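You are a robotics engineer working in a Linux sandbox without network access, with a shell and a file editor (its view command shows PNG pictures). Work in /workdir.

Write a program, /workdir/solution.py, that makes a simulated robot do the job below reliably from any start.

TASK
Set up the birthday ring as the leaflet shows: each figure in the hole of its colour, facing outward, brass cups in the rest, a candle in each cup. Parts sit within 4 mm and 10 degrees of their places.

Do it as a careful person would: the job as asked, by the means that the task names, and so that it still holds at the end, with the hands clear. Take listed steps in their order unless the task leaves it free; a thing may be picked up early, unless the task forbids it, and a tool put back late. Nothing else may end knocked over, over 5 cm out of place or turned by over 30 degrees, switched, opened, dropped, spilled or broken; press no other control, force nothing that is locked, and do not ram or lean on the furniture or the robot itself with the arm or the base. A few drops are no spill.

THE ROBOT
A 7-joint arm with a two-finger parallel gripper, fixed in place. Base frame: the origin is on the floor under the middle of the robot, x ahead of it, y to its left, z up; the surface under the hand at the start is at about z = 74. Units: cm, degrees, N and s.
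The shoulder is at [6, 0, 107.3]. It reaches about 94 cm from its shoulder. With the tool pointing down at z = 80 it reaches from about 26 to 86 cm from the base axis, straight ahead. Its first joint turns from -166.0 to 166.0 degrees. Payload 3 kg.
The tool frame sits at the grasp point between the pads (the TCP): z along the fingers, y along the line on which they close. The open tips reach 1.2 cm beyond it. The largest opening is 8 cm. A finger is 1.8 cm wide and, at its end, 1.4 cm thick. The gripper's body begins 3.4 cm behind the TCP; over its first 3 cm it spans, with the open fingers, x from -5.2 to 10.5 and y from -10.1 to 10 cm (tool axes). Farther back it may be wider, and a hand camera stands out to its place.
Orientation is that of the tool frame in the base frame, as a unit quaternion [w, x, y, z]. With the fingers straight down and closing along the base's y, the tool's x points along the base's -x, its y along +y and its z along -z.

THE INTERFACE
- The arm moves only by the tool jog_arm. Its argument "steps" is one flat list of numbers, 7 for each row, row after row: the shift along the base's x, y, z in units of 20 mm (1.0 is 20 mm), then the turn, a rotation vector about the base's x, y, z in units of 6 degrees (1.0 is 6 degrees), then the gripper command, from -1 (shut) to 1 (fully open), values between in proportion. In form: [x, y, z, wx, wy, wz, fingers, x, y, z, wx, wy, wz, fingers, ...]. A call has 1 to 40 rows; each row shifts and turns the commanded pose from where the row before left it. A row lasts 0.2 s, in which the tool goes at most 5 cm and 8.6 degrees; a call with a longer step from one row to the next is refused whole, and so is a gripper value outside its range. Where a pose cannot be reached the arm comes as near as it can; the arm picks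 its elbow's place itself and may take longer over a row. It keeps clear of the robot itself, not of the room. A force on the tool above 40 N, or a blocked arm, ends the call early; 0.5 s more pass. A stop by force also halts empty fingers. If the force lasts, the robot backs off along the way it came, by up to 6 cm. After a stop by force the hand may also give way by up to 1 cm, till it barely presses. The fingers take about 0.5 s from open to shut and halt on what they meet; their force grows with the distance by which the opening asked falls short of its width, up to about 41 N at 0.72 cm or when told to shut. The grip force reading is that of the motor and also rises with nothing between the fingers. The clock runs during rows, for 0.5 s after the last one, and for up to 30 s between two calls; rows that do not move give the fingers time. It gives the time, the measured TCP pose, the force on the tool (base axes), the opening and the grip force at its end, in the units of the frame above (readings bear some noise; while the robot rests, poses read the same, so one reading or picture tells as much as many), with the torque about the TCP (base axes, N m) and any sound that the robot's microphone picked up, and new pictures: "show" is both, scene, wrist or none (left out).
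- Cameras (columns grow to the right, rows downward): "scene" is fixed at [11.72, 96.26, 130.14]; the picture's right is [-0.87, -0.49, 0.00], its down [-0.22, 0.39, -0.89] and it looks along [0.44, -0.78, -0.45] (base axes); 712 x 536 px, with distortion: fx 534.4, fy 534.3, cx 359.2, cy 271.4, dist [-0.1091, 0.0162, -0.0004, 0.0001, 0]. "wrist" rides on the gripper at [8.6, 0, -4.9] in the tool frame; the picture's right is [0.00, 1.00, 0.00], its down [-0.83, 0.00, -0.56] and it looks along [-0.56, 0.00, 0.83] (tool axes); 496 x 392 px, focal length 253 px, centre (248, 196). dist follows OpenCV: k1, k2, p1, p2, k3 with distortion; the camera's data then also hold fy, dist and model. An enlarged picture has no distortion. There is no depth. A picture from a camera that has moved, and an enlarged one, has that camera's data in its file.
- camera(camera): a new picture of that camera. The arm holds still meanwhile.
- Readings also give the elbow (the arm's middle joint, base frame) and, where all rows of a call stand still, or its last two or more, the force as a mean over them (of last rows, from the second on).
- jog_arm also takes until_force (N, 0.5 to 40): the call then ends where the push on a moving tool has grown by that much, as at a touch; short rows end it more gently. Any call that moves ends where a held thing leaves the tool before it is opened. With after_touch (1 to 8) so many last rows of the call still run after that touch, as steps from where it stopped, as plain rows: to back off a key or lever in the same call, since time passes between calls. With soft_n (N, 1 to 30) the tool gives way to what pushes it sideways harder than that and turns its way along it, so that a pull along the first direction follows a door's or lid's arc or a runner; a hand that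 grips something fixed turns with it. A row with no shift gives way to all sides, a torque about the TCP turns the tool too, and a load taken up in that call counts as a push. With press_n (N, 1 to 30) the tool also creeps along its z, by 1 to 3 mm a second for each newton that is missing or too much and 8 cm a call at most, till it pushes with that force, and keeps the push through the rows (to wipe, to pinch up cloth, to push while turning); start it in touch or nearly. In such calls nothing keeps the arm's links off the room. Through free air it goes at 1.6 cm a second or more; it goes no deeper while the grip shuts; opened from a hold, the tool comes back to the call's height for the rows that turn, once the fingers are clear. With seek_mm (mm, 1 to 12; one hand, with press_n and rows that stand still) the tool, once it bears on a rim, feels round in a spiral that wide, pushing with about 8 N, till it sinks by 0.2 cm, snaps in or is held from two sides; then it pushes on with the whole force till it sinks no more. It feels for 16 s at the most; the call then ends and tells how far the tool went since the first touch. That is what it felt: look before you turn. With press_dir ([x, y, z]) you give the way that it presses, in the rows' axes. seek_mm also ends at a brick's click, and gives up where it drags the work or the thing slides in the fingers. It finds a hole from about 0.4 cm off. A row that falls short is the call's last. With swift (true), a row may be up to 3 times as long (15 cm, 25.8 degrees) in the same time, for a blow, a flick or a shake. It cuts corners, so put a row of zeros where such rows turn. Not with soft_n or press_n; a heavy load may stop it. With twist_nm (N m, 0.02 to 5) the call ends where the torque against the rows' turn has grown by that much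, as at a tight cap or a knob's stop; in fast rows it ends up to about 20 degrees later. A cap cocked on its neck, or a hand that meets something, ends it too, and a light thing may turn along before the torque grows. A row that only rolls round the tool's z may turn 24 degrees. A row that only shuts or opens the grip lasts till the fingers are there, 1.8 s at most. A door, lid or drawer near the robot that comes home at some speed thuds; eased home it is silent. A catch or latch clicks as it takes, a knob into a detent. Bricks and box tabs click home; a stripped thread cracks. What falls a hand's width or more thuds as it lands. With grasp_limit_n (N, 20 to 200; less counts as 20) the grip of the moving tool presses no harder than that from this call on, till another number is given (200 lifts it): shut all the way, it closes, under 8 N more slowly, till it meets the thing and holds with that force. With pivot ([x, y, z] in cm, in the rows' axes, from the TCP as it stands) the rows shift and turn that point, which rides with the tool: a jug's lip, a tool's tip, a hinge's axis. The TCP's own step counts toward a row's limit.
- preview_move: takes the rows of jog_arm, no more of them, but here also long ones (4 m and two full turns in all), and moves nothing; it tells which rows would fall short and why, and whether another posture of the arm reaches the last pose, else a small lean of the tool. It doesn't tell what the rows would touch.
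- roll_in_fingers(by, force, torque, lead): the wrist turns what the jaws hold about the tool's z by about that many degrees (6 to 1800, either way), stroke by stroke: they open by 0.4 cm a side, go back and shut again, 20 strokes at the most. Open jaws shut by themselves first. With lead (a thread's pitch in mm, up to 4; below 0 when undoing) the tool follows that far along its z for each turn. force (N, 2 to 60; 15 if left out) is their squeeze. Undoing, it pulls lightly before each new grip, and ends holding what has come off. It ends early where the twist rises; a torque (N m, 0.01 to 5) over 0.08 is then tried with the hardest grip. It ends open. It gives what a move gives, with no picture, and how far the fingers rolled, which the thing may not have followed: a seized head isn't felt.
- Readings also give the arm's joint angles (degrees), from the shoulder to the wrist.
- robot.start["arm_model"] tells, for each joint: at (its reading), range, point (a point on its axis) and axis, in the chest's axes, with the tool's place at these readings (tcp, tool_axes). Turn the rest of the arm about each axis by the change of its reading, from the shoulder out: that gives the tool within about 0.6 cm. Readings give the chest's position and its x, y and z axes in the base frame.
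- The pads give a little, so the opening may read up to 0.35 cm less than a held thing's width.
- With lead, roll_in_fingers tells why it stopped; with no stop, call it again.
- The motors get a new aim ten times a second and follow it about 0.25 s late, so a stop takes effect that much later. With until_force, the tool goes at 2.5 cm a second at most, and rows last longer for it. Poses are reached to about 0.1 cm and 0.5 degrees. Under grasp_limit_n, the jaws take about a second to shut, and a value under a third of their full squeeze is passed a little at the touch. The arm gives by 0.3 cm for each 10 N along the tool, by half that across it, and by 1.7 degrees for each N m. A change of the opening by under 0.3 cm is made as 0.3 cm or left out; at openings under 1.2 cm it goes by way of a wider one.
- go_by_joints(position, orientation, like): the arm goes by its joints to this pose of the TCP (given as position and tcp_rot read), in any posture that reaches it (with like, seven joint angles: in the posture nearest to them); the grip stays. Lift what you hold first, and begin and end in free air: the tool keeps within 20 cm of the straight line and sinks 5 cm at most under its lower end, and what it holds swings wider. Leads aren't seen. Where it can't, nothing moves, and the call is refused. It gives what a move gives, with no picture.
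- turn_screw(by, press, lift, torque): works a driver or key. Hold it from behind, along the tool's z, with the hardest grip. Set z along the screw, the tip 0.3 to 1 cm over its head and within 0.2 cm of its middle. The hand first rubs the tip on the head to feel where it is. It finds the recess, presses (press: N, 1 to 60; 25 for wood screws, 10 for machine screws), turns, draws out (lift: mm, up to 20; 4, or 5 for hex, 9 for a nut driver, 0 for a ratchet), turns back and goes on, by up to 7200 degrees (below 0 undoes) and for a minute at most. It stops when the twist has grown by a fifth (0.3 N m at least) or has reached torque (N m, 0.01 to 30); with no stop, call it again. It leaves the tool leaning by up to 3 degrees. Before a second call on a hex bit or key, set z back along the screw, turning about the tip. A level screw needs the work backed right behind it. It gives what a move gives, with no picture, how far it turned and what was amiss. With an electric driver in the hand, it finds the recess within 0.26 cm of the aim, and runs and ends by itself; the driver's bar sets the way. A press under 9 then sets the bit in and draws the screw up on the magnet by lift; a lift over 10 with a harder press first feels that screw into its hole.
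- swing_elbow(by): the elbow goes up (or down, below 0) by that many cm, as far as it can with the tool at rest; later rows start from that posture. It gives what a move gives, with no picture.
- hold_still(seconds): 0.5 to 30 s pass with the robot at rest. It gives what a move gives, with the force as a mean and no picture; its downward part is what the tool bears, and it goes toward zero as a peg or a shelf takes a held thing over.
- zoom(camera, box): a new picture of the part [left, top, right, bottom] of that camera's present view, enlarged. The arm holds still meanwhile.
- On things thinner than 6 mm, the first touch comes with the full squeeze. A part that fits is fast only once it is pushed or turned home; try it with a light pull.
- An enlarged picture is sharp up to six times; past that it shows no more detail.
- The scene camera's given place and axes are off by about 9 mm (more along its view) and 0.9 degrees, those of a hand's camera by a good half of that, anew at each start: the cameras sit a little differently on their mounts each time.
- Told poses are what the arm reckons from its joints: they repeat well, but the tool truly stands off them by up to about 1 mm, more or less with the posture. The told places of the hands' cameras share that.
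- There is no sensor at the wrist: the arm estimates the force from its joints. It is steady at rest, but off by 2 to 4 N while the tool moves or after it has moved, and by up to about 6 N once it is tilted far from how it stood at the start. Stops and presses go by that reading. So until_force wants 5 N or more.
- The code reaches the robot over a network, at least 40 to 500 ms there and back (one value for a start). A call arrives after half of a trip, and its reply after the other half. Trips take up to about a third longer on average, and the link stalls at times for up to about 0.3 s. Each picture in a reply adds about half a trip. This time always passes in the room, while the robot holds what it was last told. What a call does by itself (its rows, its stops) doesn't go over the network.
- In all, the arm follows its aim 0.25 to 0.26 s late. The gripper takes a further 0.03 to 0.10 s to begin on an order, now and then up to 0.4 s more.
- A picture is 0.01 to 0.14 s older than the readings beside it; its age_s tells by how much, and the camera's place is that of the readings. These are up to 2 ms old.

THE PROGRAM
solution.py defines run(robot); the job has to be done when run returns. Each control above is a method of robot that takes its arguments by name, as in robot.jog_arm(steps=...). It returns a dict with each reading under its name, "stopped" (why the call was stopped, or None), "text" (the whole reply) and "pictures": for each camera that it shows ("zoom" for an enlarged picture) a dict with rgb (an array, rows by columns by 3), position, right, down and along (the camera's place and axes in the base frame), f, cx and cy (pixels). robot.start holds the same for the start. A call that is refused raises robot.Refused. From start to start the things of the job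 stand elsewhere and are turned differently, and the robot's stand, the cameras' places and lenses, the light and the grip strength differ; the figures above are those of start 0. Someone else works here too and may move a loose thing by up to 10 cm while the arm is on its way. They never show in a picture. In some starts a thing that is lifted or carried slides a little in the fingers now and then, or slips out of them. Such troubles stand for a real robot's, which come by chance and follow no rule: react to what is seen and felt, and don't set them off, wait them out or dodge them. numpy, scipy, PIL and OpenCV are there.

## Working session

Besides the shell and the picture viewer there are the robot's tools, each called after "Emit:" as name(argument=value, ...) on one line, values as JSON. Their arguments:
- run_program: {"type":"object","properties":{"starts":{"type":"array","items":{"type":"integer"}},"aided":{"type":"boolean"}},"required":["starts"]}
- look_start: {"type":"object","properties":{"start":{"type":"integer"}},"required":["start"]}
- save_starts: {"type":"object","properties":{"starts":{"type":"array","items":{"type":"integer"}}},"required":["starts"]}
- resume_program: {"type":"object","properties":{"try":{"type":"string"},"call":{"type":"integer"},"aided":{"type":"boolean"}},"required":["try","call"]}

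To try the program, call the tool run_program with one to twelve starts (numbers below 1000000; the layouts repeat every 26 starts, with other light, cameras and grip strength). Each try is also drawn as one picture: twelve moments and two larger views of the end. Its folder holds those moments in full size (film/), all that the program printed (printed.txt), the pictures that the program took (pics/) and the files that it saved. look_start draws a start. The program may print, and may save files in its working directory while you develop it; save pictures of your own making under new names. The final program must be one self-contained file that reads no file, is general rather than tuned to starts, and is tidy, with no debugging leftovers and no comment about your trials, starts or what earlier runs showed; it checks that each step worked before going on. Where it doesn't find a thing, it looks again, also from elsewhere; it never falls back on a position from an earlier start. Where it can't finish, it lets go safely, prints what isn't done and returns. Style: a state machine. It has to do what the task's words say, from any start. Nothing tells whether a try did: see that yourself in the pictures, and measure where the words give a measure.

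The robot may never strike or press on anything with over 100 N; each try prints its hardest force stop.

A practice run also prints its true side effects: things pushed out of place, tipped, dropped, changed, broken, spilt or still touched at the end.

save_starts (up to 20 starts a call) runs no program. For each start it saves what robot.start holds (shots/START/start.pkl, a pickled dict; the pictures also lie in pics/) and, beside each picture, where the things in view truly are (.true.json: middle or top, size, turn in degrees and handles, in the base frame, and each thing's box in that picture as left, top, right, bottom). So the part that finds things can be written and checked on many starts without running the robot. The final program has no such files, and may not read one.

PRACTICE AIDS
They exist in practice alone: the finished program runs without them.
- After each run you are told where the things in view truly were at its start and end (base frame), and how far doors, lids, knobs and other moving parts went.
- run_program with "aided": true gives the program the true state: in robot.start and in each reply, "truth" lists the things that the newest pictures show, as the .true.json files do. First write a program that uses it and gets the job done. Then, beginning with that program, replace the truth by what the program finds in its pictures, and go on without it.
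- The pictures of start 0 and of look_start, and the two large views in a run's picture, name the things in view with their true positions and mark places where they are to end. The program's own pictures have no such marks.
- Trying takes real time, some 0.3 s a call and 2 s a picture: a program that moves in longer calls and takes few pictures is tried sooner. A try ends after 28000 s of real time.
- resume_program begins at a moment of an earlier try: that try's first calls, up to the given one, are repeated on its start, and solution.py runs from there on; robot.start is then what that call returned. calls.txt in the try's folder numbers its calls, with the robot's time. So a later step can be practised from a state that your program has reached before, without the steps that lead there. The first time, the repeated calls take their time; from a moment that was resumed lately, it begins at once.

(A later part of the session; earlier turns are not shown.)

Emit:
run_program(starts=[546,1067,2629,5231,7832,10436,13037,26038,52039,78042,104043,260044], aided=false)

```text
start 546: the program ran to its end; ended at 778 s after 472 calls; force stops 0; side effects: none; picture: runs/019_start546/film.png
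truly, at the start (base frame, cm): birthday ring middle [68.8, 14.5, 75.0], turned -101.0 degrees; wooden number middle [80.1, 39.7, 77.9], turned -72.0 degrees; wooden tree middle [46.7, 41.8, 75.0], turned -90.0 degrees; wooden toadstool middle [43.0, 34.0, 77.2], turned -149.0 degrees; wooden heart middle [75.1, 52.7, 77.3], turned -62.0 degrees; wooden star middle [69.7, 60.8, 77.5], turned -27.0 degrees; brass cup middle [41.2, -15.4, 75.6], turned -119.0 degrees; beeswax candle middle [64.3, -4.3, 79.0], turned -90.0 degrees; brass cup middle [77.4, -18.0, 75.6], turned -43.0 degrees; beeswax candle middle [64.3, -10.1, 79.0], turned -90.0 degrees; brass cup middle [49.4, -1.0, 75.6], turned 32.0 degrees; beeswax candle middle [64.3, -15.9, 79.0], turned -90.0 degrees; brass cup middle [49.8, -26.6, 75.6], turned -166.0 degrees; beeswax candle middle [64.3, -21.7, 79.0], turned -90.0 degrees; figure block middle [60.5, 42.0, 75.0], turned -90.0 degrees
truly, at the end (base frame, cm): birthday ring middle [68.6, 14.5, 75.0], turned -101.0 degrees; wooden number middle [58.9, 17.0, 78.5], turned -102.0 degrees; wooden tree middle [77.2, 9.3, 78.5], turned -121.0 degrees; wooden toadstool middle [65.0, 5.2, 77.8], turned -21.0 degrees; wooden heart middle [68.9, 24.5, 77.9], turned 179.0 degrees; wooden star middle [78.5, 16.1, 78.1], turned -80.0 degrees; brass cup middle [75.2, 22.0, 76.2], turned -115.0 degrees; beeswax candle middle [59.8, 9.7, 80.8], turned -76.0 degrees; brass cup middle [71.8, 5.0, 76.2], turned 20.0 degrees; beeswax candle middle [71.8, 5.0, 80.8], turned -71.0 degrees; brass cup middle [59.8, 9.7, 76.2], turned 33.0 degrees; beeswax candle middle [75.1, 22.0, 80.8], turned -56.0 degrees; brass cup middle [62.4, 22.3, 76.2], turned -37.0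 degrees; beeswax candle middle [62.4, 22.3, 80.8], turned -51.0 degrees; leaflet middle [94.7, 14.6, 87.3], turned -89.0 degrees; candle block middle [60.5, -13.0, 75.0], turned -90.0 degrees
The ring is set up.

start 1067: the program ran to its end; ended at 758 s after 397 calls; force stops 0; side effects: none; picture: runs/019_start1067/film.png
truly, at the start (base frame, cm): birthday ring middle [65.1, 8.2, 75.0], turned -93.0 degrees; wooden number middle [63.5, 53.9, 77.9], turned -160.0 degrees; wooden tree middle [42.7, 27.4, 77.9], turned -56.0 degrees; wooden toadstool middle [45.6, 47.4, 77.2], turned -23.0 degrees; wooden heart middle [74.7, 29.9, 77.3], turned 53.0 degrees; wooden star middle [83.4, 44.5, 77.5], turned 41.0 degrees; brass cup middle [46.9, -3.4, 75.6], turned 37.0 degrees; beeswax candle middle [64.3, -9.3, 79.0], turned -90.0 degrees; brass cup middle [72.4, -13.2, 75.6], turned -53.0 degrees; beeswax candle middle [64.3, -15.1, 79.0], turned -90.0 degrees; brass cup middle [46.1, -9.4, 75.6], turned 16.0 degrees; beeswax candle middle [64.3, -20.9, 79.0], turned -90.0 degrees; brass cup middle [72.2, -23.1, 75.6], turned -10.0 degrees; beeswax candle middle [64.3, -26.7, 79.0], turned -90.0 degrees; candle block middle [60.5, -18.0, 75.0], turned -90.0 degrees
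truly, at the end (base frame, cm): birthday ring middle [65.1, 8.2, 75.0], turned -93.0 degrees; wooden number middle [55.1, 9.1, 78.5], turned -92.0 degrees; wooden tree middle [74.4, 4.3, 78.5], turned 67.0 degrees; wooden toadstool middle [62.9, -1.6, 77.8], turned 167.0 degrees; wooden heart middle [63.8, 18.1, 77.9], turned 7.0 degrees; wooden star middle [74.6, 11.2, 78.1], turned -73.0 degrees; brass cup middle [57.1, 2.1, 76.2], turned 74.0 degrees; beeswax candle middle [57.1, 2.0, 80.8], turned -83.0 degrees; brass cup middle [69.7, -0.7, 76.2], turned -41.0 degrees; beeswax candle middle [69.7, -0.7, 80.8], turned -78.0 degrees; brass cup middle [70.6, 16.6, 76.2], turned 15.0 degrees; beeswax candle middle [70.6, 16.6, 80.8], turned -63.0 degrees; brass cup middle [57.7, 14.9, 76.2], turned -143.0 degrees; beeswax candle middle [57.8, 14.9, 80.8], turned -42.0 degrees; leaflet middle [89.7, 3.8, 87.3], turned -89.0 degrees; candle block middle [60.5, -18.0, 75.0], turned -90.0 degrees
The ring is set up.

start 2629: the program ran to its end; ended at 600 s after 389 calls; force stops 0; side effects: none; picture: runs/019_start2629/film.png
truly, at the start (base frame, cm): birthday ring middle [52.9, 45.8, 75.0], turned -44.0 degrees; wooden number middle [22.8, 39.5, 77.9], turned -59.0 degrees; wooden tree middle [46.5, 65.3, 77.9], turned -71.0 degrees; wooden toadstool middle [30.3, 77.5, 77.2], turned -45.0 degrees; wooden heart middle [17.7, 71.1, 77.3], turned -47.0 degrees; wooden star middle [36.1, 33.0, 77.5], turned 170.0 degrees; brass cup middle [41.0, 26.0, 75.6], turned -153.0 degrees; beeswax candle middle [66.2, 31.8, 79.0], turned -45.0 degrees; brass cup middle [69.6, 35.4, 75.6], turned 115.0 degrees; beeswax candle middle [70.3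, 27.7, 79.0], turned -45.0 degrees; brass cup middle [41.0, 17.7, 75.6], turned 9.0 degrees; beeswax candle middle [74.4, 23.6, 79.0], turned -45.0 degrees; brass cup middle [84.9, 16.2, 75.6], turned 40.0 degrees; beeswax candle middle [78.5, 19.5, 79.0], turned -45.0 degrees; candle block middle [69.6, 23.0, 75.0], turned -45.0 degrees
truly, at the end (base frame, cm): birthday ring middle [52.9, 45.8, 75.0], turned -44.0 degrees; wooden number middle [45.6, 39.0, 78.5], turned -44.0 degrees; wooden tree middle [61.9, 50.2, 78.5], turned 116.0 degrees; wooden toadstool middle [58.7, 37.7, 77.8], turned -146.0 degrees; wooden heart middle [44.6, 51.4, 77.9], turned -124.0 degrees; wooden star middle [57.0, 55.0, 78.1], turned 156.0 degrees; brass cup middle [62.6, 43.4, 76.2], turned -138.0 degrees; beeswax candle middle [52.2, 35.8, 80.8], turned -34.0 degrees; brass cup middle [52.2, 35.8, 76.2], turned 126.0 degrees; beeswax candle middle [62.6, 43.4, 80.8], turned -29.0 degrees; brass cup middle [50.1, 55.4, 76.2], turned -5.0 degrees; beeswax candle middle [50.1, 55.4, 80.8], turned -16.0 degrees; brass cup middle [43.0, 44.8, 76.2], turned 120.0 degrees; beeswax candle middle [43.0, 44.7, 80.8], turned -25.0 degrees; leaflet middle [67.5, 69.5, 87.3], turned -51.0 degrees; candle block middle [69.7, 23.0, 75.0], turned -45.0 degrees
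The ring is set up.

start 5231: the program ran to its end; ended at 750 s after 412 calls; force stops 0; side effects: none; picture: runs/019_start5231/film.png
truly, at the start (base frame, cm): birthday ring middle [62.7, 19.2, 75.0], turned 86.0 degrees; wooden number middle [72.1, 40.1, 77.9], turned 89.0 degrees; wooden tree middle [43.9, 36.2, 77.9], turned -103.0 degrees; wooden toadstool middle [74.7, 54.2, 77.2], turned -36.0 degrees; wooden heart middle [73.1, 45.6, 77.3], turned 179.0 degrees; wooden star middle [65.8, 65.0, 77.5], turned 66.0 degrees; brass cup middle [44.7, 2.9, 75.6], turned 173.0 degrees; beeswax candle middle [64.4, 0.7, 79.0], turned -90.0 degrees; brass cup middle [59.7, -25.0, 75.6], turned -40.0 degrees; beeswax candle middle [64.4, -5.1, 79.0], turned -90.0 degrees; brass cup middle [75.1, -2.6, 75.6], turned -66.0 degrees; beeswax candle middle [64.4, -10.9, 79.0], turned -90.0 degrees; brass cup middle [74.7, -16.2, 75.6], turned 43.0 degrees; beeswax candle middle [64.4, -16.7, 79.0], turned -90.0 degrees; candle block middle [60.6, -8.0, 75.0], turned -90.0 degrees
truly, at the end (base frame, cm): birthday ring middle [62.7, 19.2, 75.0], turned 86.0 degrees; wooden number middle [72.6, 18.0, 78.5], turned 86.0 degrees; wooden tree middle [53.5, 23.2, 78.5], turned -114.0 degrees; wooden toadstool middle [65.1, 28.8, 77.8], turned -15.0 degrees; wooden heart middle [63.8, 9.3, 77.9], turned 6.0 degrees; wooden star middle [53.1, 16.4, 78.1], turned 106.0 degrees; brass cup middle [70.7, 25.0, 76.2], turned -92.0 degrees; beeswax candle middle [70.8, 25.0, 80.8], turned -69.0 degrees; brass cup middle [69.9, 12.2, 76.2], turned -10.0 degrees; beeswax candle middle [58.3, 28.2, 80.8], turned -49.0 degrees; brass cup middle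 [58.3, 28.2, 76.2], turned -25.0 degrees; beeswax candle middle [57.1, 11.0, 80.8], turned -64.0 degrees; brass cup middle [57.1, 10.9, 76.2], turned 53.0 degrees; beeswax candle middle [69.9, 12.2, 80.8], turned -74.0 degrees; leaflet middle [92.5, 27.6, 87.3], turned -96.0 degrees; candle block middle [60.6, -8.0, 75.0], turned -90.0 degrees
approach: the cup is not seen where it was
The ring is set up.

start 7832: the program ran to its end; ended at 643 s after 391 calls; force stops 0; side effects: none; picture: runs/019_start7832/film.png
truly, at the start (base frame, cm): birthday ring middle [71.5, 21.0, 75.0], turned 89.0 degrees; wooden number middle [44.7, 16.8, 77.9], turned -110.0 degrees; wooden tree middle [77.7, 41.5, 77.9], turned 40.0 degrees; wooden toadstool middle [41.1, 48.5, 77.2], turned 62.0 degrees; wooden heart middle [51.1, 21.6, 77.3], turned -32.0 degrees; wooden star middle [49.4, 55.3, 77.5], turned -129.0 degrees; brass cup middle [52.3, 13.1, 75.6], turned 20.0 degrees; beeswax candle middle [63.4, 1.3, 79.0], turned -94.0 degrees; brass cup middle [61.0, -21.7, 75.6], turned 0.0 degrees; beeswax candle middle [62.9, -4.5, 79.0], turned -94.0 degrees; brass cup middle [79.5, -1.9, 75.6], turned -87.0 degrees; beeswax candle middle [62.5, -10.3, 79.0], turned -94.0 degrees; brass cup middle [75.8, -14.7, 75.6], turned -85.0 degrees; beeswax candle middle [62.0, -16.1, 79.0], turned -94.0 degrees; candle block middle [58.9, -7.1, 75.0], turned -94.0 degrees; figure block middle [60.5, 47.0, 75.0], turned -90.0 degrees
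truly, at the end (base frame, cm): birthday ring middle [71.5, 21.0, 75.0], turned 89.0 degrees; wooden number middle [81.5, 20.2, 78.5], turned 89.0 degrees; wooden tree middle [62.2, 24.6, 78.5], turned 69.0 degrees; wooden toadstool middle [73.4, 30.7, 77.8], turned -11.0 degrees; wooden heart middle [73.0, 11.1, 77.9], turned 8.0 degrees; wooden star middle [62.0, 17.8, 78.1], turned 108.0 degrees; brass cup middle [79.3, 27.2, 76.2], turned -1.0 degrees; beeswax candle middle [79.3, 27.2, 80.8], turned -71.0 degrees; brass cup middle [79.0, 14.3, 76.2], turned 94.0 degrees; beeswax candle middle [66.7, 29.7, 80.8], turned -51.0 degrees; brass cup middle [66.7, 29.7, 76.2], turned -59.0 degrees; beeswax candle middle [66.3, 12.4, 80.8], turned -66.0 degrees; brass cup middle [66.3, 12.4, 76.2], turned -83.0 degrees; beeswax candle middle [79.0, 14.3, 80.8], turned -76.0 degrees; leaflet middle [95.4, 19.5, 87.3], turned -90.0 degrees; candle block middle [58.9, -7.1, 75.0], turned -94.0 degrees
The ring is set up.

start 10436: the program ran to its end; ended at 737 s after 390 calls; force stops 0; side effects: none; picture: runs/019_start10436/film.png
truly, at the start (base frame, cm): birthday ring middle [68.6, 25.4, 75.0], turned -85.0 degrees; wooden number middle [50.1, 53.5, 77.9], turned 154.0 degrees; wooden tree middle [53.7, 71.0, 77.9], turned 123.0 degrees; wooden toadstool middle [43.5, 26.4, 77.2], turned -173.0 degrees; wooden heart middle [73.0, 43.7, 77.3], turned 51.0 degrees; wooden star middle [48.0, 37.9, 77.5], turned 147.0 degrees; brass cup middle [70.9, 5.0, 75.6], turned -128.0 degrees; beeswax candle middle [61.0, 6.7, 79.0], turned -88.0 degrees; brass cup middle [70.5, -3.9, 75.6], turned -77.0 degrees; beeswax candle middle [61.2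, 0.9, 79.0], turned -88.0 degrees; brass cup middle [47.8, -11.1, 75.6], turned -154.0 degrees; beeswax candle middle [61.5, -4.9, 79.0], turned -88.0 degrees; brass cup middle [70.8, -19.2, 75.6], turned -93.0 degrees; beeswax candle middle [61.7, -10.7, 79.0], turned -88.0 degrees; figure block middle [60.5, 52.0, 75.0], turned -90.0 degrees
truly, at the end (base frame, cm): birthday ring middle [68.6, 25.4, 75.0], turned -85.0 degrees; wooden number middle [58.6, 25.0, 78.5], turned -84.0 degrees; wooden tree middle [78.3, 22.9, 78.5], turned 75.0 degrees; wooden toadstool middle [67.8, 15.4, 77.8], turned 175.0 degrees; wooden heart middle [66.0, 35.1, 77.9], turned 15.0 degrees; wooden star middle [77.6, 29.7, 78.1], turned 116.0 degrees; brass cup middle [61.6, 18.2, 76.2], turned -129.0 degrees; beeswax candle middle [61.5, 18.2, 80.8], turned -72.0 degrees; brass cup middle [74.4, 17.2, 76.2], turned -42.0 degrees; beeswax candle middle [74.3, 17.2, 80.8], turned -83.0 degrees; brass cup middle [72.8, 34.4, 76.2], turned -133.0 degrees; beeswax candle middle [72.7, 34.4, 80.8], turned -52.0 degrees; brass cup middle [60.3, 31.0, 76.2], turned 173.0 degrees; beeswax candle middle [60.3, 31.0, 80.8], turned -47.0 degrees; leaflet middle [95.4, 24.5, 87.3], turned -90.0 degrees; candle block middle [57.6, -2.2, 75.0], turned -88.0 degrees
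The ring is set up.

start 13037: the program ran to its end; ended at 646 s after 395 calls; force stops 0; side effects: none; picture: runs/019_start13037/film.png
truly, at the start (base frame, cm): birthday ring middle [66.1, 18.5, 75.0], turned -91.0 degrees; wooden number middle [71.1, 63.0, 77.9], turned -50.0 degrees; wooden tree middle [74.6, 40.2, 77.9], turned -24.0 degrees; wooden toadstool middle [47.3, 58.9, 77.2], turned -103.0 degrees; wooden heart middle [48.0, 49.8, 77.3], turned -18.0 degrees; wooden star middle [43.9, 42.1, 77.5], turned 126.0 degrees; brass cup middle [38.9, 3.0, 75.6], turned 23.0 degrees; beeswax candle middle [64.3, 0.7, 79.0], turned -90.0 degrees; brass cup middle [62.1, -26.3, 75.6], turned 49.0 degrees; beeswax candle middle [64.3, -5.1, 79.0], turned -90.0 degrees; brass cup middle [79.4, -6.0, 75.6], turned -98.0 degrees; beeswax candle middle [64.3, -10.9, 79.0], turned -90.0 degrees; brass cup middle [45.7, -6.0, 75.6], turned 67.0 degrees; beeswax candle middle [64.3, -16.7, 79.0], turned -90.0 degrees; candle block middle [60.5, -8.0, 75.0], turned -90.0 degrees
truly, at the end (base frame, cm): birthday ring middle [66.1, 18.5, 75.0], turned -91.0 degrees; wooden number middle [56.1, 19.1, 78.5], turned -91.0 degrees; wooden tree middle [75.4, 14.8, 78.5], turned 69.0 degrees; wooden toadstool middle [64.1, 8.7, 77.8], turned -11.0 degrees; wooden heart middle [64.6, 28.3, 77.9], turned 9.0 degrees; wooden star middle [75.5, 21.7, 78.1], turned 110.0 degrees; brass cup middle [70.9, 9.7, 76.2], turned 37.0 degrees; beeswax candle middle [58.3, 12.3, 80.8], turned -82.0 degrees; brass cup middle [58.6, 25.1, 76.2], turned 142.0 degrees; beeswax candle middle [70.9, 9.6, 80.8], turned -77.0 degrees; brass cup middle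 [58.3, 12.2, 76.2], turned -149.0 degrees; beeswax candle middle [71.3, 27.0, 80.8], turned -61.0 degrees; brass cup middle [71.2, 27.0, 76.2], turned 57.0 degrees; beeswax candle middle [58.6, 25.1, 80.8], turned -41.0 degrees; leaflet middle [91.7, 24.5, 87.3], turned -85.0 degrees; candle block middle [60.5, -8.0, 75.0], turned -90.0 degrees
The ring is set up.

start 26038: the program ran to its end; ended at 728 s after 472 calls; force stops 0; side effects: none; picture: runs/019_start26038/film.png
truly, at the start (base frame, cm): birthday ring middle [66.7, 19.3, 75.0], turned -95.0 degrees; wooden number middle [71.0, 48.7, 74.9], turned -89.0 degrees; wooden tree middle [73.8, 58.1, 77.9], turned -142.0 degrees; wooden toadstool middle [74.0, 41.0, 77.2], turned -33.0 degrees; wooden heart middle [43.3, 25.8, 77.3], turned -174.0 degrees; wooden star middle [66.0, 62.2, 77.5], turned 68.0 degrees; brass cup middle [49.1, -12.6, 75.6], turned 174.0 degrees; beeswax candle middle [64.2, -1.5, 79.0], turned -90.0 degrees; brass cup middle [74.6, 1.7, 75.6], turned 158.0 degrees; beeswax candle middle [64.3, -7.3, 79.0], turned -90.0 degrees; brass cup middle [49.3, -5.1, 75.6], turned 97.0 degrees; beeswax candle middle [64.3, -13.1, 79.0], turned -90.0 degrees; brass cup middle [79.7, -5.7, 75.6], turned 26.0 degrees; beeswax candle middle [64.3, -18.9, 79.0], turned -90.0 degrees; candle block middle [60.5, -10.2, 75.0], turned -90.0 degrees
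truly, at the end (base frame, cm): birthday ring middle [66.7, 19.3, 75.0], turned -95.0 degrees; wooden number middle [56.8, 20.7, 78.5], turned -95.0 degrees; wooden tree middle [75.7, 14.9, 78.5], turned -116.0 degrees; wooden toadstool middle [64.1, 9.6, 77.8], turned -15.0 degrees; wooden heart middle [65.9, 29.2, 77.9], turned 6.0 degrees; wooden star middle [76.4, 21.8, 78.1], turned -75.0 degrees; brass cup middle [59.6, 26.4, 76.2], turned 54.0 degrees; beeswax candle middle [58.5, 13.5, 80.8], turned -70.0 degrees; brass cup middle [58.5, 13.6, 76.2], turned -167.0 degrees; beeswax candle middle [70.9, 10.1, 80.8], turned -87.0 degrees; brass cup middle [72.5, 27.4, 76.2], turned 78.0 degrees; beeswax candle middle [72.5, 27.4, 80.8], turned -51.0 degrees; brass cup middle [70.9, 10.2, 76.2], turned 101.0 degrees; beeswax candle middle [59.6, 26.3, 80.8], turned -45.0 degrees; leaflet middle [92.2, 23.3, 87.3], turned -91.0 degrees; candle block middle [60.5, -10.2, 75.0], turned -90.0 degrees
carry: a swing was stopped
carry: a swing was stopped
The ring is set up.

start 52039: the program ran to its end; ended at 710 s after 423 calls; force stops 0; side effects: none; picture: runs/019_start52039/film.png
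truly, at the start (base frame, cm): birthday ring middle [67.4, -10.5, 75.0], turned -101.0 degrees; wooden number middle [44.6, 18.7, 77.9], turned 155.0 degrees; wooden tree middle [37.3, 1.0, 77.9], turned 34.0 degrees; wooden toadstool middle [76.2, 29.2, 77.2], turned 33.0 degrees; wooden heart middle [72.7, 19.1, 75.0], turned 102.0 degrees; wooden star middle [47.9, 27.9, 77.5], turned 50.0 degrees; brass cup middle [47.9, -24.9, 75.6], turned -33.0 degrees; beeswax candle middle [64.3, -29.3, 79.0], turned -90.0 degrees; brass cup middle [74.2, -33.2, 75.6], turned 27.0 degrees; beeswax candle middle [64.3, -35.1, 79.0], turned -90.0 degrees; brass cup middle [77.3, -45.1, 75.6], turned -66.0 degrees; beeswax candle middle [64.3, -40.9, 79.0], turned -90.0 degrees; brass cup middle [46.8, -32.9, 75.6], turned 55.0 degrees; beeswax candle middle [64.3, -46.7, 79.0], turned -90.0 degrees; figure block middle [60.5, 17.0, 75.0], turned -90.0 degrees
truly, at the end (base frame, cm): birthday ring middle [67.4, -10.5, 75.0], turned -101.0 degrees; wooden number middle [57.7, -8.1, 78.5], turned -101.0 degrees; wooden tree middle [76.0, -15.7, 78.5], turned 59.0 degrees; wooden toadstool middle [63.8, -19.9, 77.8], turned 159.0 degrees; wooden heart middle [67.7, -0.5, 77.9], turned -1.0 degrees; wooden star middle [77.4, -9.0, 78.1], turned 99.0 degrees; brass cup middle [70.7, -20.0, 76.2], turned 15.0 degrees; beeswax candle middle [58.6, -15.4, 80.8], turned -77.0 degrees; brass cup middle [58.7, -15.4, 76.2], turned 41.0 degrees; beeswax candle middle [70.7, -20.0, 80.8], turned -71.0 degrees; brass cup middle [61.2, -2.8, 76.2], turned -131.0 degrees; beeswax candle middle [74.0, -3.0, 80.8], turned -56.0 degrees; brass cup middle [74.0, -3.0, 76.2], turned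 30.0 degrees; beeswax candle middle [61.2, -2.8, 80.8], turned -36.0 degrees; leaflet middle [95.4, -10.5, 87.3], turned -90.0 degrees; candle block middle [60.5, -38.0, 75.0], turned -90.0 degrees
The ring is set up.

start 78042: the program ran to its end; ended at 696 s after 384 calls; force stops 0; side effects: none; picture: runs/019_start78042/film.png
truly, at the start (base frame, cm): birthday ring middle [66.6, 9.6, 75.0], turned -81.0 degrees; wooden number middle [50.3, 27.9, 77.9], turned 45.0 degrees; wooden tree middle [74.1, 39.7, 77.9], turned 118.0 degrees; wooden toadstool middle [72.9, 30.8, 77.2], turned 109.0 degrees; wooden heart middle [47.0, 15.2, 77.3], turned -137.0 degrees; wooden star middle [80.8, 45.3, 77.5], turned 29.0 degrees; brass cup middle [36.0, -14.5, 75.6], turned 25.0 degrees; beeswax candle middle [64.3, -9.3, 79.0], turned -90.0 degrees; brass cup middle [76.1, -9.9, 75.6], turned 118.0 degrees; beeswax candle middle [64.3, -15.1, 79.0], turned -90.0 degrees; brass cup middle [46.0, -30.3, 75.6], turned -104.0 degrees; beeswax candle middle [64.3, -20.9, 79.0], turned -90.0 degrees; brass cup middle [67.9, -36.7, 75.6], turned -138.0 degrees; beeswax candle middle [64.3, -26.7, 79.0], turned -90.0 degrees
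truly, at the end (base frame, cm): birthday ring middle [66.6, 9.6, 75.0], turned -81.0 degrees; wooden number middle [56.7, 8.6, 78.5], turned -81.0 degrees; wooden tree middle [76.4, 7.7, 78.5], turned 79.0 degrees; wooden toadstool middle [66.4, -0.4, 77.8], turned -2.0 degrees; wooden heart middle [63.4, 19.0, 77.9], turned -161.0 degrees; wooden star middle [75.3, 14.4, 78.1], turned -61.0 degrees; brass cup middle [72.9, 1.8, 76.2], turned 79.0 degrees; beeswax candle middle [59.9, 2.0, 80.8], turned -87.0 degrees; brass cup middle [60.0, 2.0, 76.2], turned 118.0 degrees; beeswax candle middle [72.9, 1.8, 80.8], turned -82.0 degrees; brass cup middle [70.2, 18.9, 76.2], turned -95.0 degrees; beeswax candle middle [70.2, 18.8, 80.8], turned -52.0 degrees; brass cup middle [58.0, 14.7, 76.2], turned -49.0 degrees; beeswax candle middle [58.0, 14.7, 80.8], turned -47.0 degrees; leaflet middle [93.2, 14.7, 87.3], turned -87.0 degrees; candle block middle [60.5, -18.0, 75.0], turned -90.0 degrees
The ring is set up.

start 104043: the program ran to its end; ended at 739 s after 435 calls; force stops 0; side effects: none; picture: runs/019_start104043/film.png
truly, at the start (base frame, cm): birthday ring middle [56.5, 4.4, 75.0], turned -94.0 degrees; wooden number middle [77.2, 29.6, 77.9], turned 123.0 degrees; wooden tree middle [62.8, 48.0, 77.9], turned 73.0 degrees; wooden toadstool middle [74.8, 18.0, 77.2], turned 96.0 degrees; wooden heart middle [49.2, 35.7, 75.0], turned -97.0 degrees; wooden star middle [40.3, 25.3, 77.5], turned 144.0 degrees; brass cup middle [79.2, -40.3, 75.6], turned -63.0 degrees; beeswax candle middle [63.9, -13.0, 79.0], turned -89.0 degrees; brass cup middle [75.9, -0.3, 75.6], turned -170.0 degrees; beeswax candle middle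 [64.0, -18.8, 79.0], turned -89.0 degrees; brass cup middle [72.4, -22.1, 75.6], turned 29.0 degrees; beeswax candle middle [64.2, -24.6, 79.0], turned -89.0 degrees; brass cup middle [45.3, -30.5, 75.6], turned -131.0 degrees; beeswax candle middle [64.3, -30.4, 79.0], turned -89.0 degrees; figure block middle [60.8, 31.0, 75.0], turned -96.0 degrees
truly, at the end (base frame, cm): birthday ring middle [56.5, 4.4, 75.0], turned -94.0 degrees; wooden number middle [46.6, 5.6, 78.5], turned -94.0 degrees; wooden tree middle [65.6, 0.4, 78.5], turned 66.0 degrees; wooden toadstool middle [54.1, -5.3, 77.8], turned 167.0 degrees; wooden heart middle [55.4, 14.4, 77.9], turned 6.0 degrees; wooden star middle [66.2, 7.2, 78.1], turned 106.0 degrees; brass cup middle [49.3, 11.3, 76.2], turned 134.0 degrees; beeswax candle middle [48.4, -1.4, 80.8], turned -83.0 degrees; brass cup middle [48.4, -1.5, 76.2], turned -30.0 degrees; beeswax candle middle [61.0, -4.5, 80.8], turned -77.0 degrees; brass cup middle [61.0, -4.6, 76.2], turned -95.0 degrees; beeswax candle middle [62.1, 12.8, 80.8], turned -47.0 degrees; brass cup middle [62.1, 12.7, 76.2], turned -164.0 degrees; beeswax candle middle [49.3, 11.3, 80.8], turned -57.0 degrees; candle block middle [60.3, -21.8, 75.0], turned -89.0 degrees; leaflet middle [90.9, 4.8, 87.3], turned -90.0 degrees
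grip: a move was stopped
The ring is set up.

start 260044: the program ran to its end; ended at 912 s after 464 calls; force stops 1, the hardest at 40 N; side effects: none; picture: runs/019_start260044/film.png
truly, at the start (base frame, cm): birthday ring middle [66.6, 19.6, 75.0], turned 6.0 degrees; wooden number middle [43.6, 41.4, 77.9], turned -81.0 degrees; wooden tree middle [46.1, 50.0, 77.9], turned 57.0 degrees; wooden toadstool middle [59.7, 67.6, 77.2], turned 34.0 degrees; wooden heart middle [65.1, 65.1, 75.0], turned 155.0 degrees; wooden star middle [80.2, 44.0, 77.5], turned 119.0 degrees; brass cup middle [44.9, 6.9, 75.6], turned -19.0 degrees; beeswax candle middle [69.3, 0.7, 79.0], turned -90.0 degrees; brass cup middle [75.1, -9.7, 75.6], turned -91.0 degrees; beeswax candle middle [69.3, -5.1, 79.0], turned -90.0 degrees; brass cup middle [76.0, 2.6, 75.6], turned -91.0 degrees; beeswax candle middle [69.3, -10.9, 79.0], turned -90.0 degrees; brass cup middle [78.1, -21.4, 75.6], turned 139.0 degrees; beeswax candle middle [69.3, -16.7, 79.0], turned -90.0 degrees; figure block middle [65.5, 47.0, 75.0], turned -90.0 degrees
truly, at the end (base frame, cm): birthday ring middle [66.6, 19.6, 75.0], turned 6.0 degrees; wooden number middle [67.1, 9.6, 78.5], turned 6.0 degrees; wooden tree middle [69.1, 29.3, 78.5], turned -14.0 degrees; wooden toadstool middle [76.6, 18.9, 77.8], turned -94.0 degrees; wooden heart middle [57.0, 16.9, 77.9], turned 107.0 degrees; wooden star middle [62.2, 28.6, 78.1], turned -153.0 degrees; brass cup middle [74.7, 25.4, 76.2], turned -87.0 degrees; beeswax candle middle [73.8, 12.7, 80.8], turned -75.0 degrees; brass cup middle [57.5, 23.7, 76.2], turned 6.0 degrees; beeswax candle middle [74.8, 25.4,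 80.8], turned -70.0 degrees; brass cup middle [73.8, 12.7, 76.2], turned -76.0 degrees; beeswax candle middle [57.5, 23.7, 80.8], turned -54.0 degrees; brass cup middle [60.9, 11.3, 76.2], turned -106.0 degrees; beeswax candle middle [61.0, 11.3, 80.8], turned -64.0 degrees; candle block middle [65.5, -8.0, 75.0], turned -90.0 degrees; leaflet middle [97.0, 28.3, 87.3], turned -91.0 degrees
carry: a move was stopped
The ring is set up.
```

```bash
cd /workdir && ls runs/019_start260044 && cat runs/019_start260044/printed.txt && cmp solution.py runs/019_start546/solution.py && echo same && wc -l runs/019_start260044/calls.txt && grep -n -i -E "stop|force" runs/019_start260044/calls.txt | cut -c1-260 | head -40
```

```text
calls.txt
film
film.png
pics
printed.txt
solution.py
carry: a move was stopped
The ring is set up.
same
464 runs/019_start260044/calls.txt
```

View /workdir/runs/019_start260044/film.png

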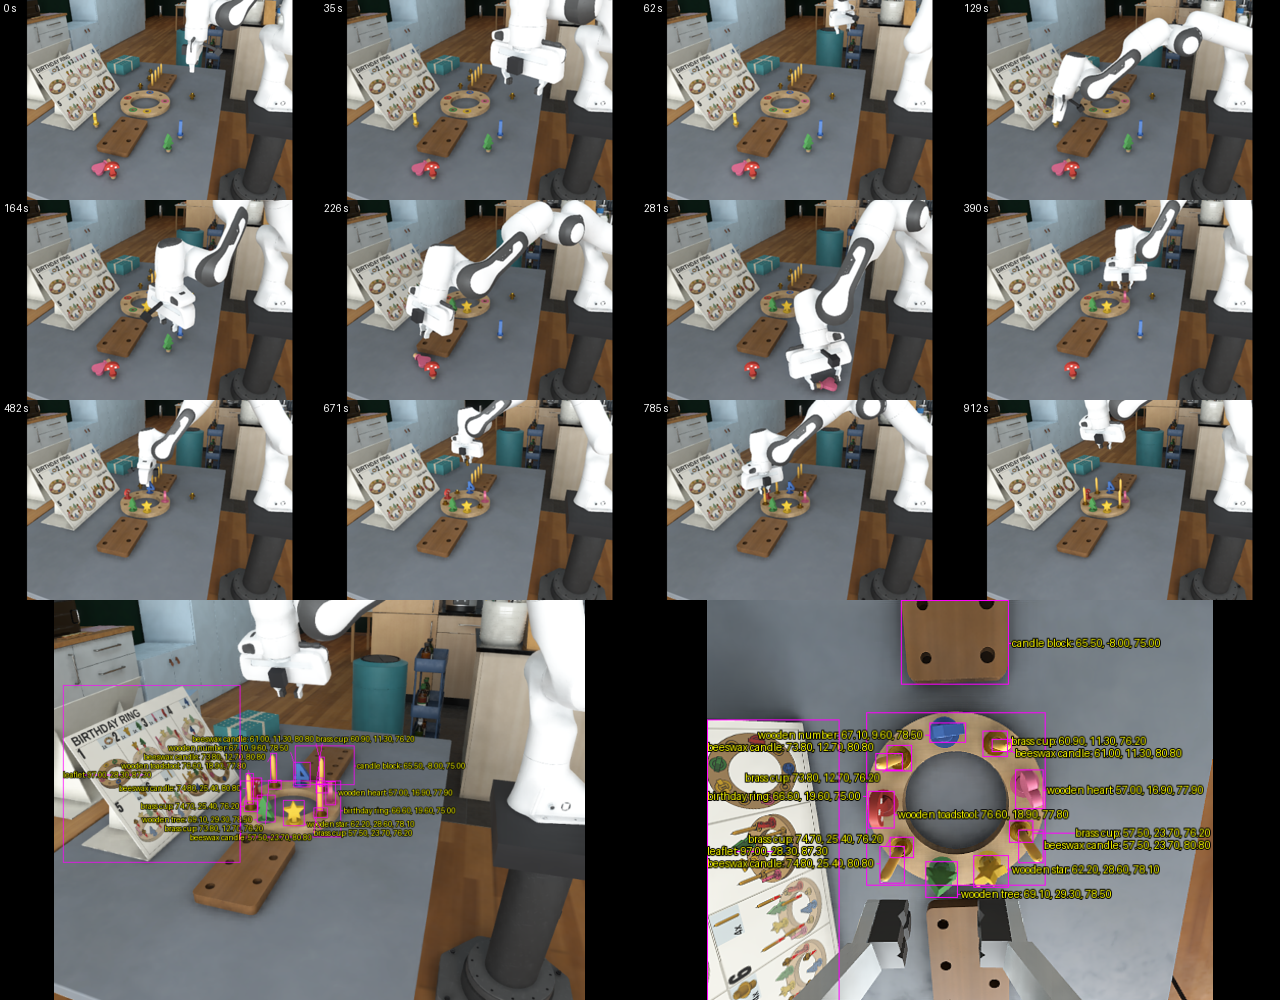

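```bash
cd /workdir && sed -n 1,175p runs/019_start260044/calls.txt | cut -c1-170; ls runs/019_start260044/pics | head -100 | tr '\n' ' '
```

```text
1 2.1 s go_by_joints
2 3.6 s hold_still
3 4.0 s zoom
4 6.2 s go_by_joints
5 8.0 s go_by_joints
6 9.5 s hold_still
7 9.9 s zoom
8 13.0 s go_by_joints
9 14.4 s hold_still
10 14.9 s zoom
11 17.0 s go_by_joints
12 18.4 s hold_still
13 18.9 s zoom
14 23.7 s go_by_joints
15 25.2 s hold_still
16 25.6 s zoom
17 28.5 s go_by_joints
18 30.0 s hold_still
19 30.4 s zoom
20 35.0 s go_by_joints
21 36.5 s hold_still
22 37.0 s zoom
23 39.8 s go_by_joints
24 41.3 s hold_still
25 41.8 s zoom
26 43.9 s go_by_joints
27 45.4 s hold_still
28 46.0 s zoom
29 48.0 s go_by_joints
30 49.4 s hold_still
31 49.9 s zoom
32 52.7 s go_by_joints
33 54.1 s hold_still
34 54.6 s zoom
35 56.8 s go_by_joints
36 58.2 s hold_still
37 58.7 s zoom
38 61.9 s go_by_joints
39 63.4 s hold_still
40 63.9 s zoom
41 66.8 s go_by_joints
42 68.2 s hold_still
43 68.8 s zoom
44 70.9 s go_by_joints
45 72.4 s hold_still
46 72.9 s zoom
47 75.2 s go_by_joints
48 76.7 s hold_still
49 77.1 s zoom
50 80.0 s go_by_joints
51 81.4 s hold_still
52 81.9 s zoom
53 114.2 s go_by_joints
54 117.2 s go_by_joints
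55 119.8 s jog_arm
56 121.5 s jog_arm
57 123.0 s hold_still
58 123.4 s zoom
59 126.7 s jog_arm
60 129.0 s jog_arm
61 131.2 s jog_arm
62 133.0 s jog_arm
63 135.5 s go_by_joints
64 138.0 s go_by_joints
65 139.5 s jog_arm
66 141.0 s hold_still
67 141.5 s zoom
68 143.2 s hold_still
69 143.8 s zoom
70 146.2 s jog_arm
71 147.7 s hold_still
72 148.2 s zoom
73 151.7 s jog_arm
74 153.3 s jog_arm
75 155.8 s jog_arm
76 157.2 s hold_still
77 157.7 s zoom
78 162.5 s go_by_joints
79 164.3 s jog_arm
80 166.0 s jog_arm
81 167.4 s hold_still
82 167.9 s zoom
83 171.5 s jog_arm
84 173.9 s jog_arm
85 176.1 s jog_arm
86 177.9 s jog_arm
87 180.1 s go_by_joints
88 181.7 s jog_arm
89 183.2 s hold_still
90 183.7 s zoom
91 185.4 s hold_still
92 185.8 s zoom
93 188.2 s jog_arm
94 189.7 s hold_still
95 190.1 s zoom
96 193.6 s jog_arm
97 195.3 s jog_arm
98 198.0 s jog_arm
99 199.5 s hold_still
100 199.9 s zoom
101 204.0 s jog_arm
102 207.9 s go_by_joints
103 211.5 s jog_arm
104 213.2 s jog_arm
105 214.9 s jog_arm
106 216.4 s hold_still
107 216.9 s zoom
108 219.5 s jog_arm
109 221.9 s jog_arm
110 224.1 s jog_arm
111 226.4 s jog_arm
112 228.2 s jog_arm
113 230.1 s jog_arm
114 233.0 s go_by_joints
115 234.5 s hold_still
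116 235.0 s zoom
117 237.4 s go_by_joints
118 238.8 s hold_still
119 239.3 s zoom
120 241.7 s go_by_joints
121 243.2 s hold_still
122 243.6 s zoom
123 250.8 s go_by_joints
124 252.4 s jog_arm
125 254.1 s jog_arm
126 255.6 s hold_still
127 256.0 s zoom
128 258.8 s jog_arm
129 261.2 s jog_arm
130 263.3 s jog_arm
131 265.9 s jog_arm
132 268.2 s go_by_joints
133 271.7 s jog_arm
134 273.1 s hold_still
135 273.6 s zoom
136 276.6 s jog_arm
137 278.1 s hold_still
138 278.6 s zoom
139 280.9 s jog_arm
140 282.5 s jog_arm
141 284.9 s jog_arm
142 286.4 s hold_still
143 286.8 s zoom
144 292.8 s jog_arm
145 295.1 s go_by_joints
146 297.4 s go_by_joints
147 298.8 s jog_arm
148 300.4 s jog_arm
149 302.2 s jog_arm
150 303.7 s hold_still
151 304.1 s zoom
152 307.2 s jog_arm
153 309.5 s jog_arm
154 311.7 s jog_arm
155 314.7 s jog_arm
156 317.1 s go_by_joints
157 319.4 s go_by_joints
158 322.7 s jog_arm
159 324.1 s hold_still
160 324.7 s zoom
161 327.6 s jog_arm
162 329.1 s hold_still
163 329.6 s zoom
164 331.9 s jog_arm
165 333.7 s jog_arm
166 336.1 s jog_arm
167 337.6 s hold_still
168 338.1 s zoom
169 341.5 s jog_arm
170 343.4 s go_by_joints
171 345.3 s go_by_joints
172 347.9 s jog_arm
173 349.8 s jog_arm
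174 351.5 s jog_arm
175 353.0 s hold_still
000_scene.json 000_scene.png 000_wrist.json 000_wrist.png 003_zoom.json 003_zoom.png 008_zoom.json 008_zoom.png 012_zoom.json 012_zoom.png 016_zoom.json 016_zoom.png 020_zoom.json 020_zoom.png 024_zoom.json 024_zoom.png 028_zoom.json 028_zoom.png 032_zoom.json 032_zoom.png 035_zoom.json 035_zoom.png 039_zoom.json 039_zoom.png 043_zoom.json 043_zoom.png 046_zoom.json 046_zoom.png 050_zoom.json 050_zoom.png 054_zoom.json 054_zoom.png 057_zoom.json 057_zoom.png 061_zoom.json 061_zoom.png 065_zoom.json 065_zoom.png 073_zoom.json 073_zoom.png 084_zoom.json 084_zoom.png 086_zoom.json 086_zoom.png 090_zoom.json 090_zoom.png 096_zoom.json 096_zoom.png 102_zoom.json 102_zoom.png 112_zoom.json 112_zoom.png 114_zoom.json 114_zoom.png 117_zoom.json 117_zoom.png 123_zoom.json 123_zoom.png 132_zoom.json 132_zoom.png 142_zoom.json 142_zoom.png 146_zoom.json 146_zoom.png 149_zoom.json 149_zoom.png 155_zoom.json 155_zoom.png 164_zoom.json 164_zoom.png 167_zoom.json 167_zoom.png 173_zoom.json 173_zoom.png 182_zoom.json 182_zoom.png 192_zoom.json 192_zoom.png 195_zoom.json 195_zoom.png 201_zoom.json 201_zoom.png 210_zoom.json 210_zoom.png 219_zoom.json 219_zoom.png 221_zoom.json 221_zoom.png 224_zoom.json 224_zoom.png 231_zoom.json 231_zoom.png 239_zoom.json 239_zoom.png 248_zoom.json 248_zoom.png 250_zoom.json 250_zoom.png 253_zoom.json 253_zoom.png 
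```

```bash
cd /workdir && wc -l src/*.py && cat dev/build.sh dev/n.sh dev/tr2.sh dev/f.sh && cat dev/wrap.py
```

```text
  117 src/00_head.py
  200 src/10_shapes.py
  107 src/20_view.py
  481 src/30_fit.py
   65 src/40_kin.py
  242 src/50_plan.py
  101 src/60_arm.py
  393 src/70_job.py
 1706 total
#!/bin/bash
cd /workdir
python3 - "$@" <<'P'
import glob,sys,re
s='\n\n'.join(open(f).read() for f in sorted(glob.glob('src/*.py')))
if 'final' in sys.argv:
    s=''.join(l for l in s.splitlines(True) if not re.search(r'\bnote\(',l))
else:
    for a in sys.argv[1:]: s+='\n\n'+open(a).read()
    s+=open('dev/wrap.py').read()
open('solution.py','w').write(s); compile(s,'solution.py','exec'); print(len(s.splitlines()),'lines')
P
#!/bin/bash
# compact notes of a run
grep -v -e '\] -- ' -e '\] spot' -e 'passed' /workdir/runs/$1/notes.txt | sed -e 's/  */ /g' -e 's/\[ /[/g' -e 's/ \]/]/g' -e 's/stopped stopped in row/STOP/' -e 's/the force on the tool changed by as much as was asked[^[]*/force /' -e 's/it sank and bears again[^[]*/sank /' | cut -c1-170
#!/bin/bash
/workdir/dev/f.sh $1 0 9999 | grep -v 'TROUBLE injected' | grep -v -e '\] block' -e '\] present' -e '\] leaflet' | grep -B${2:-4} -A${3:-2} TROUBLE
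#!/bin/bash
/workdir/dev/n.sh $1 | grep -v -e '\] ring \[' -e 'at grip' -e '\] mouth' -e '\] seated' -e '\] align' -e ': force' | awk -F'[][]' -v a=$2 -v b=$3 '$2>=a && $2<=b' | cut -c1-130


# ==== development wrapper ====
import pickle as _pk, time as _tm, builtins as _bi
_run = run
class _Proxy:
    def __init__(s, r):
        s._r = r; s.Refused = r.Refused; s.start = r.start; s._f = open('log.pkl', 'wb'); _pk.dump(('start', {}, r.start), s._f); s._n = 0
    def __getattr__(s, name):
        def call(**kw):
            try:
                out = getattr(s._r, name)(**kw)
            except s._r.Refused as e:
                _pk.dump((name, kw, str(e)), s._f); s._f.flush(); note('REFUSED', name, e); raise
            s._n += 1
            _pk.dump((name, kw, out), s._f); s._f.flush()
            return out
        return call
_px = None
def note(*a):
    with np.printoptions(precision=2, suppress=True, linewidth=200), open('notes.txt', 'a') as f:
        _bi.print('[%d]' % (_px._n if _px else 0), *[round(float(x), 2) if isinstance(x, (float, np.floating)) else x for x in a], file=f)
def run(robot):
    global _px
    _px = _Proxy(robot); t = _tm.time()
    try:
        _run(_px)
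    finally:
        note('real', _tm.time() - t, 'cpu', _tm.process_time())
_Job_init = Job.__init__
def _init(self, robot):
    global _job
    _job = self; _Job_init(self, robot)
Job.__init__ = _init
_note = note
def note(*a):
    _note(*a)
    if a[0] in ('--', 'hold', 'pre', 'check'):
        job = _job; w = job.world; T = lambda t: (t.shape.name, t.pose.copy(), t.hole, t.shape.boxes)
        with open('states.pkl', 'ab') as out:
            _pk.dump(dict(n=_px._n, what=a[1] if a[0] == '--' else '#' + a[0], step=job.step and (job.step[0].name, job.step[1]), part=job.part and T(job.part), grasp=job.grasp and tuple(job.grasp), goal=job.goal, direct=job.direct,
                things=w and [T(t) for t in w.things], border=w and w.border, spots=w and w.spots, table=w and w.table, mount=job.arm.mount, gains=job.arm.gains, joints=job.arm.joints, pose=job.arm.pose, opening=job.arm.opening), out)
```

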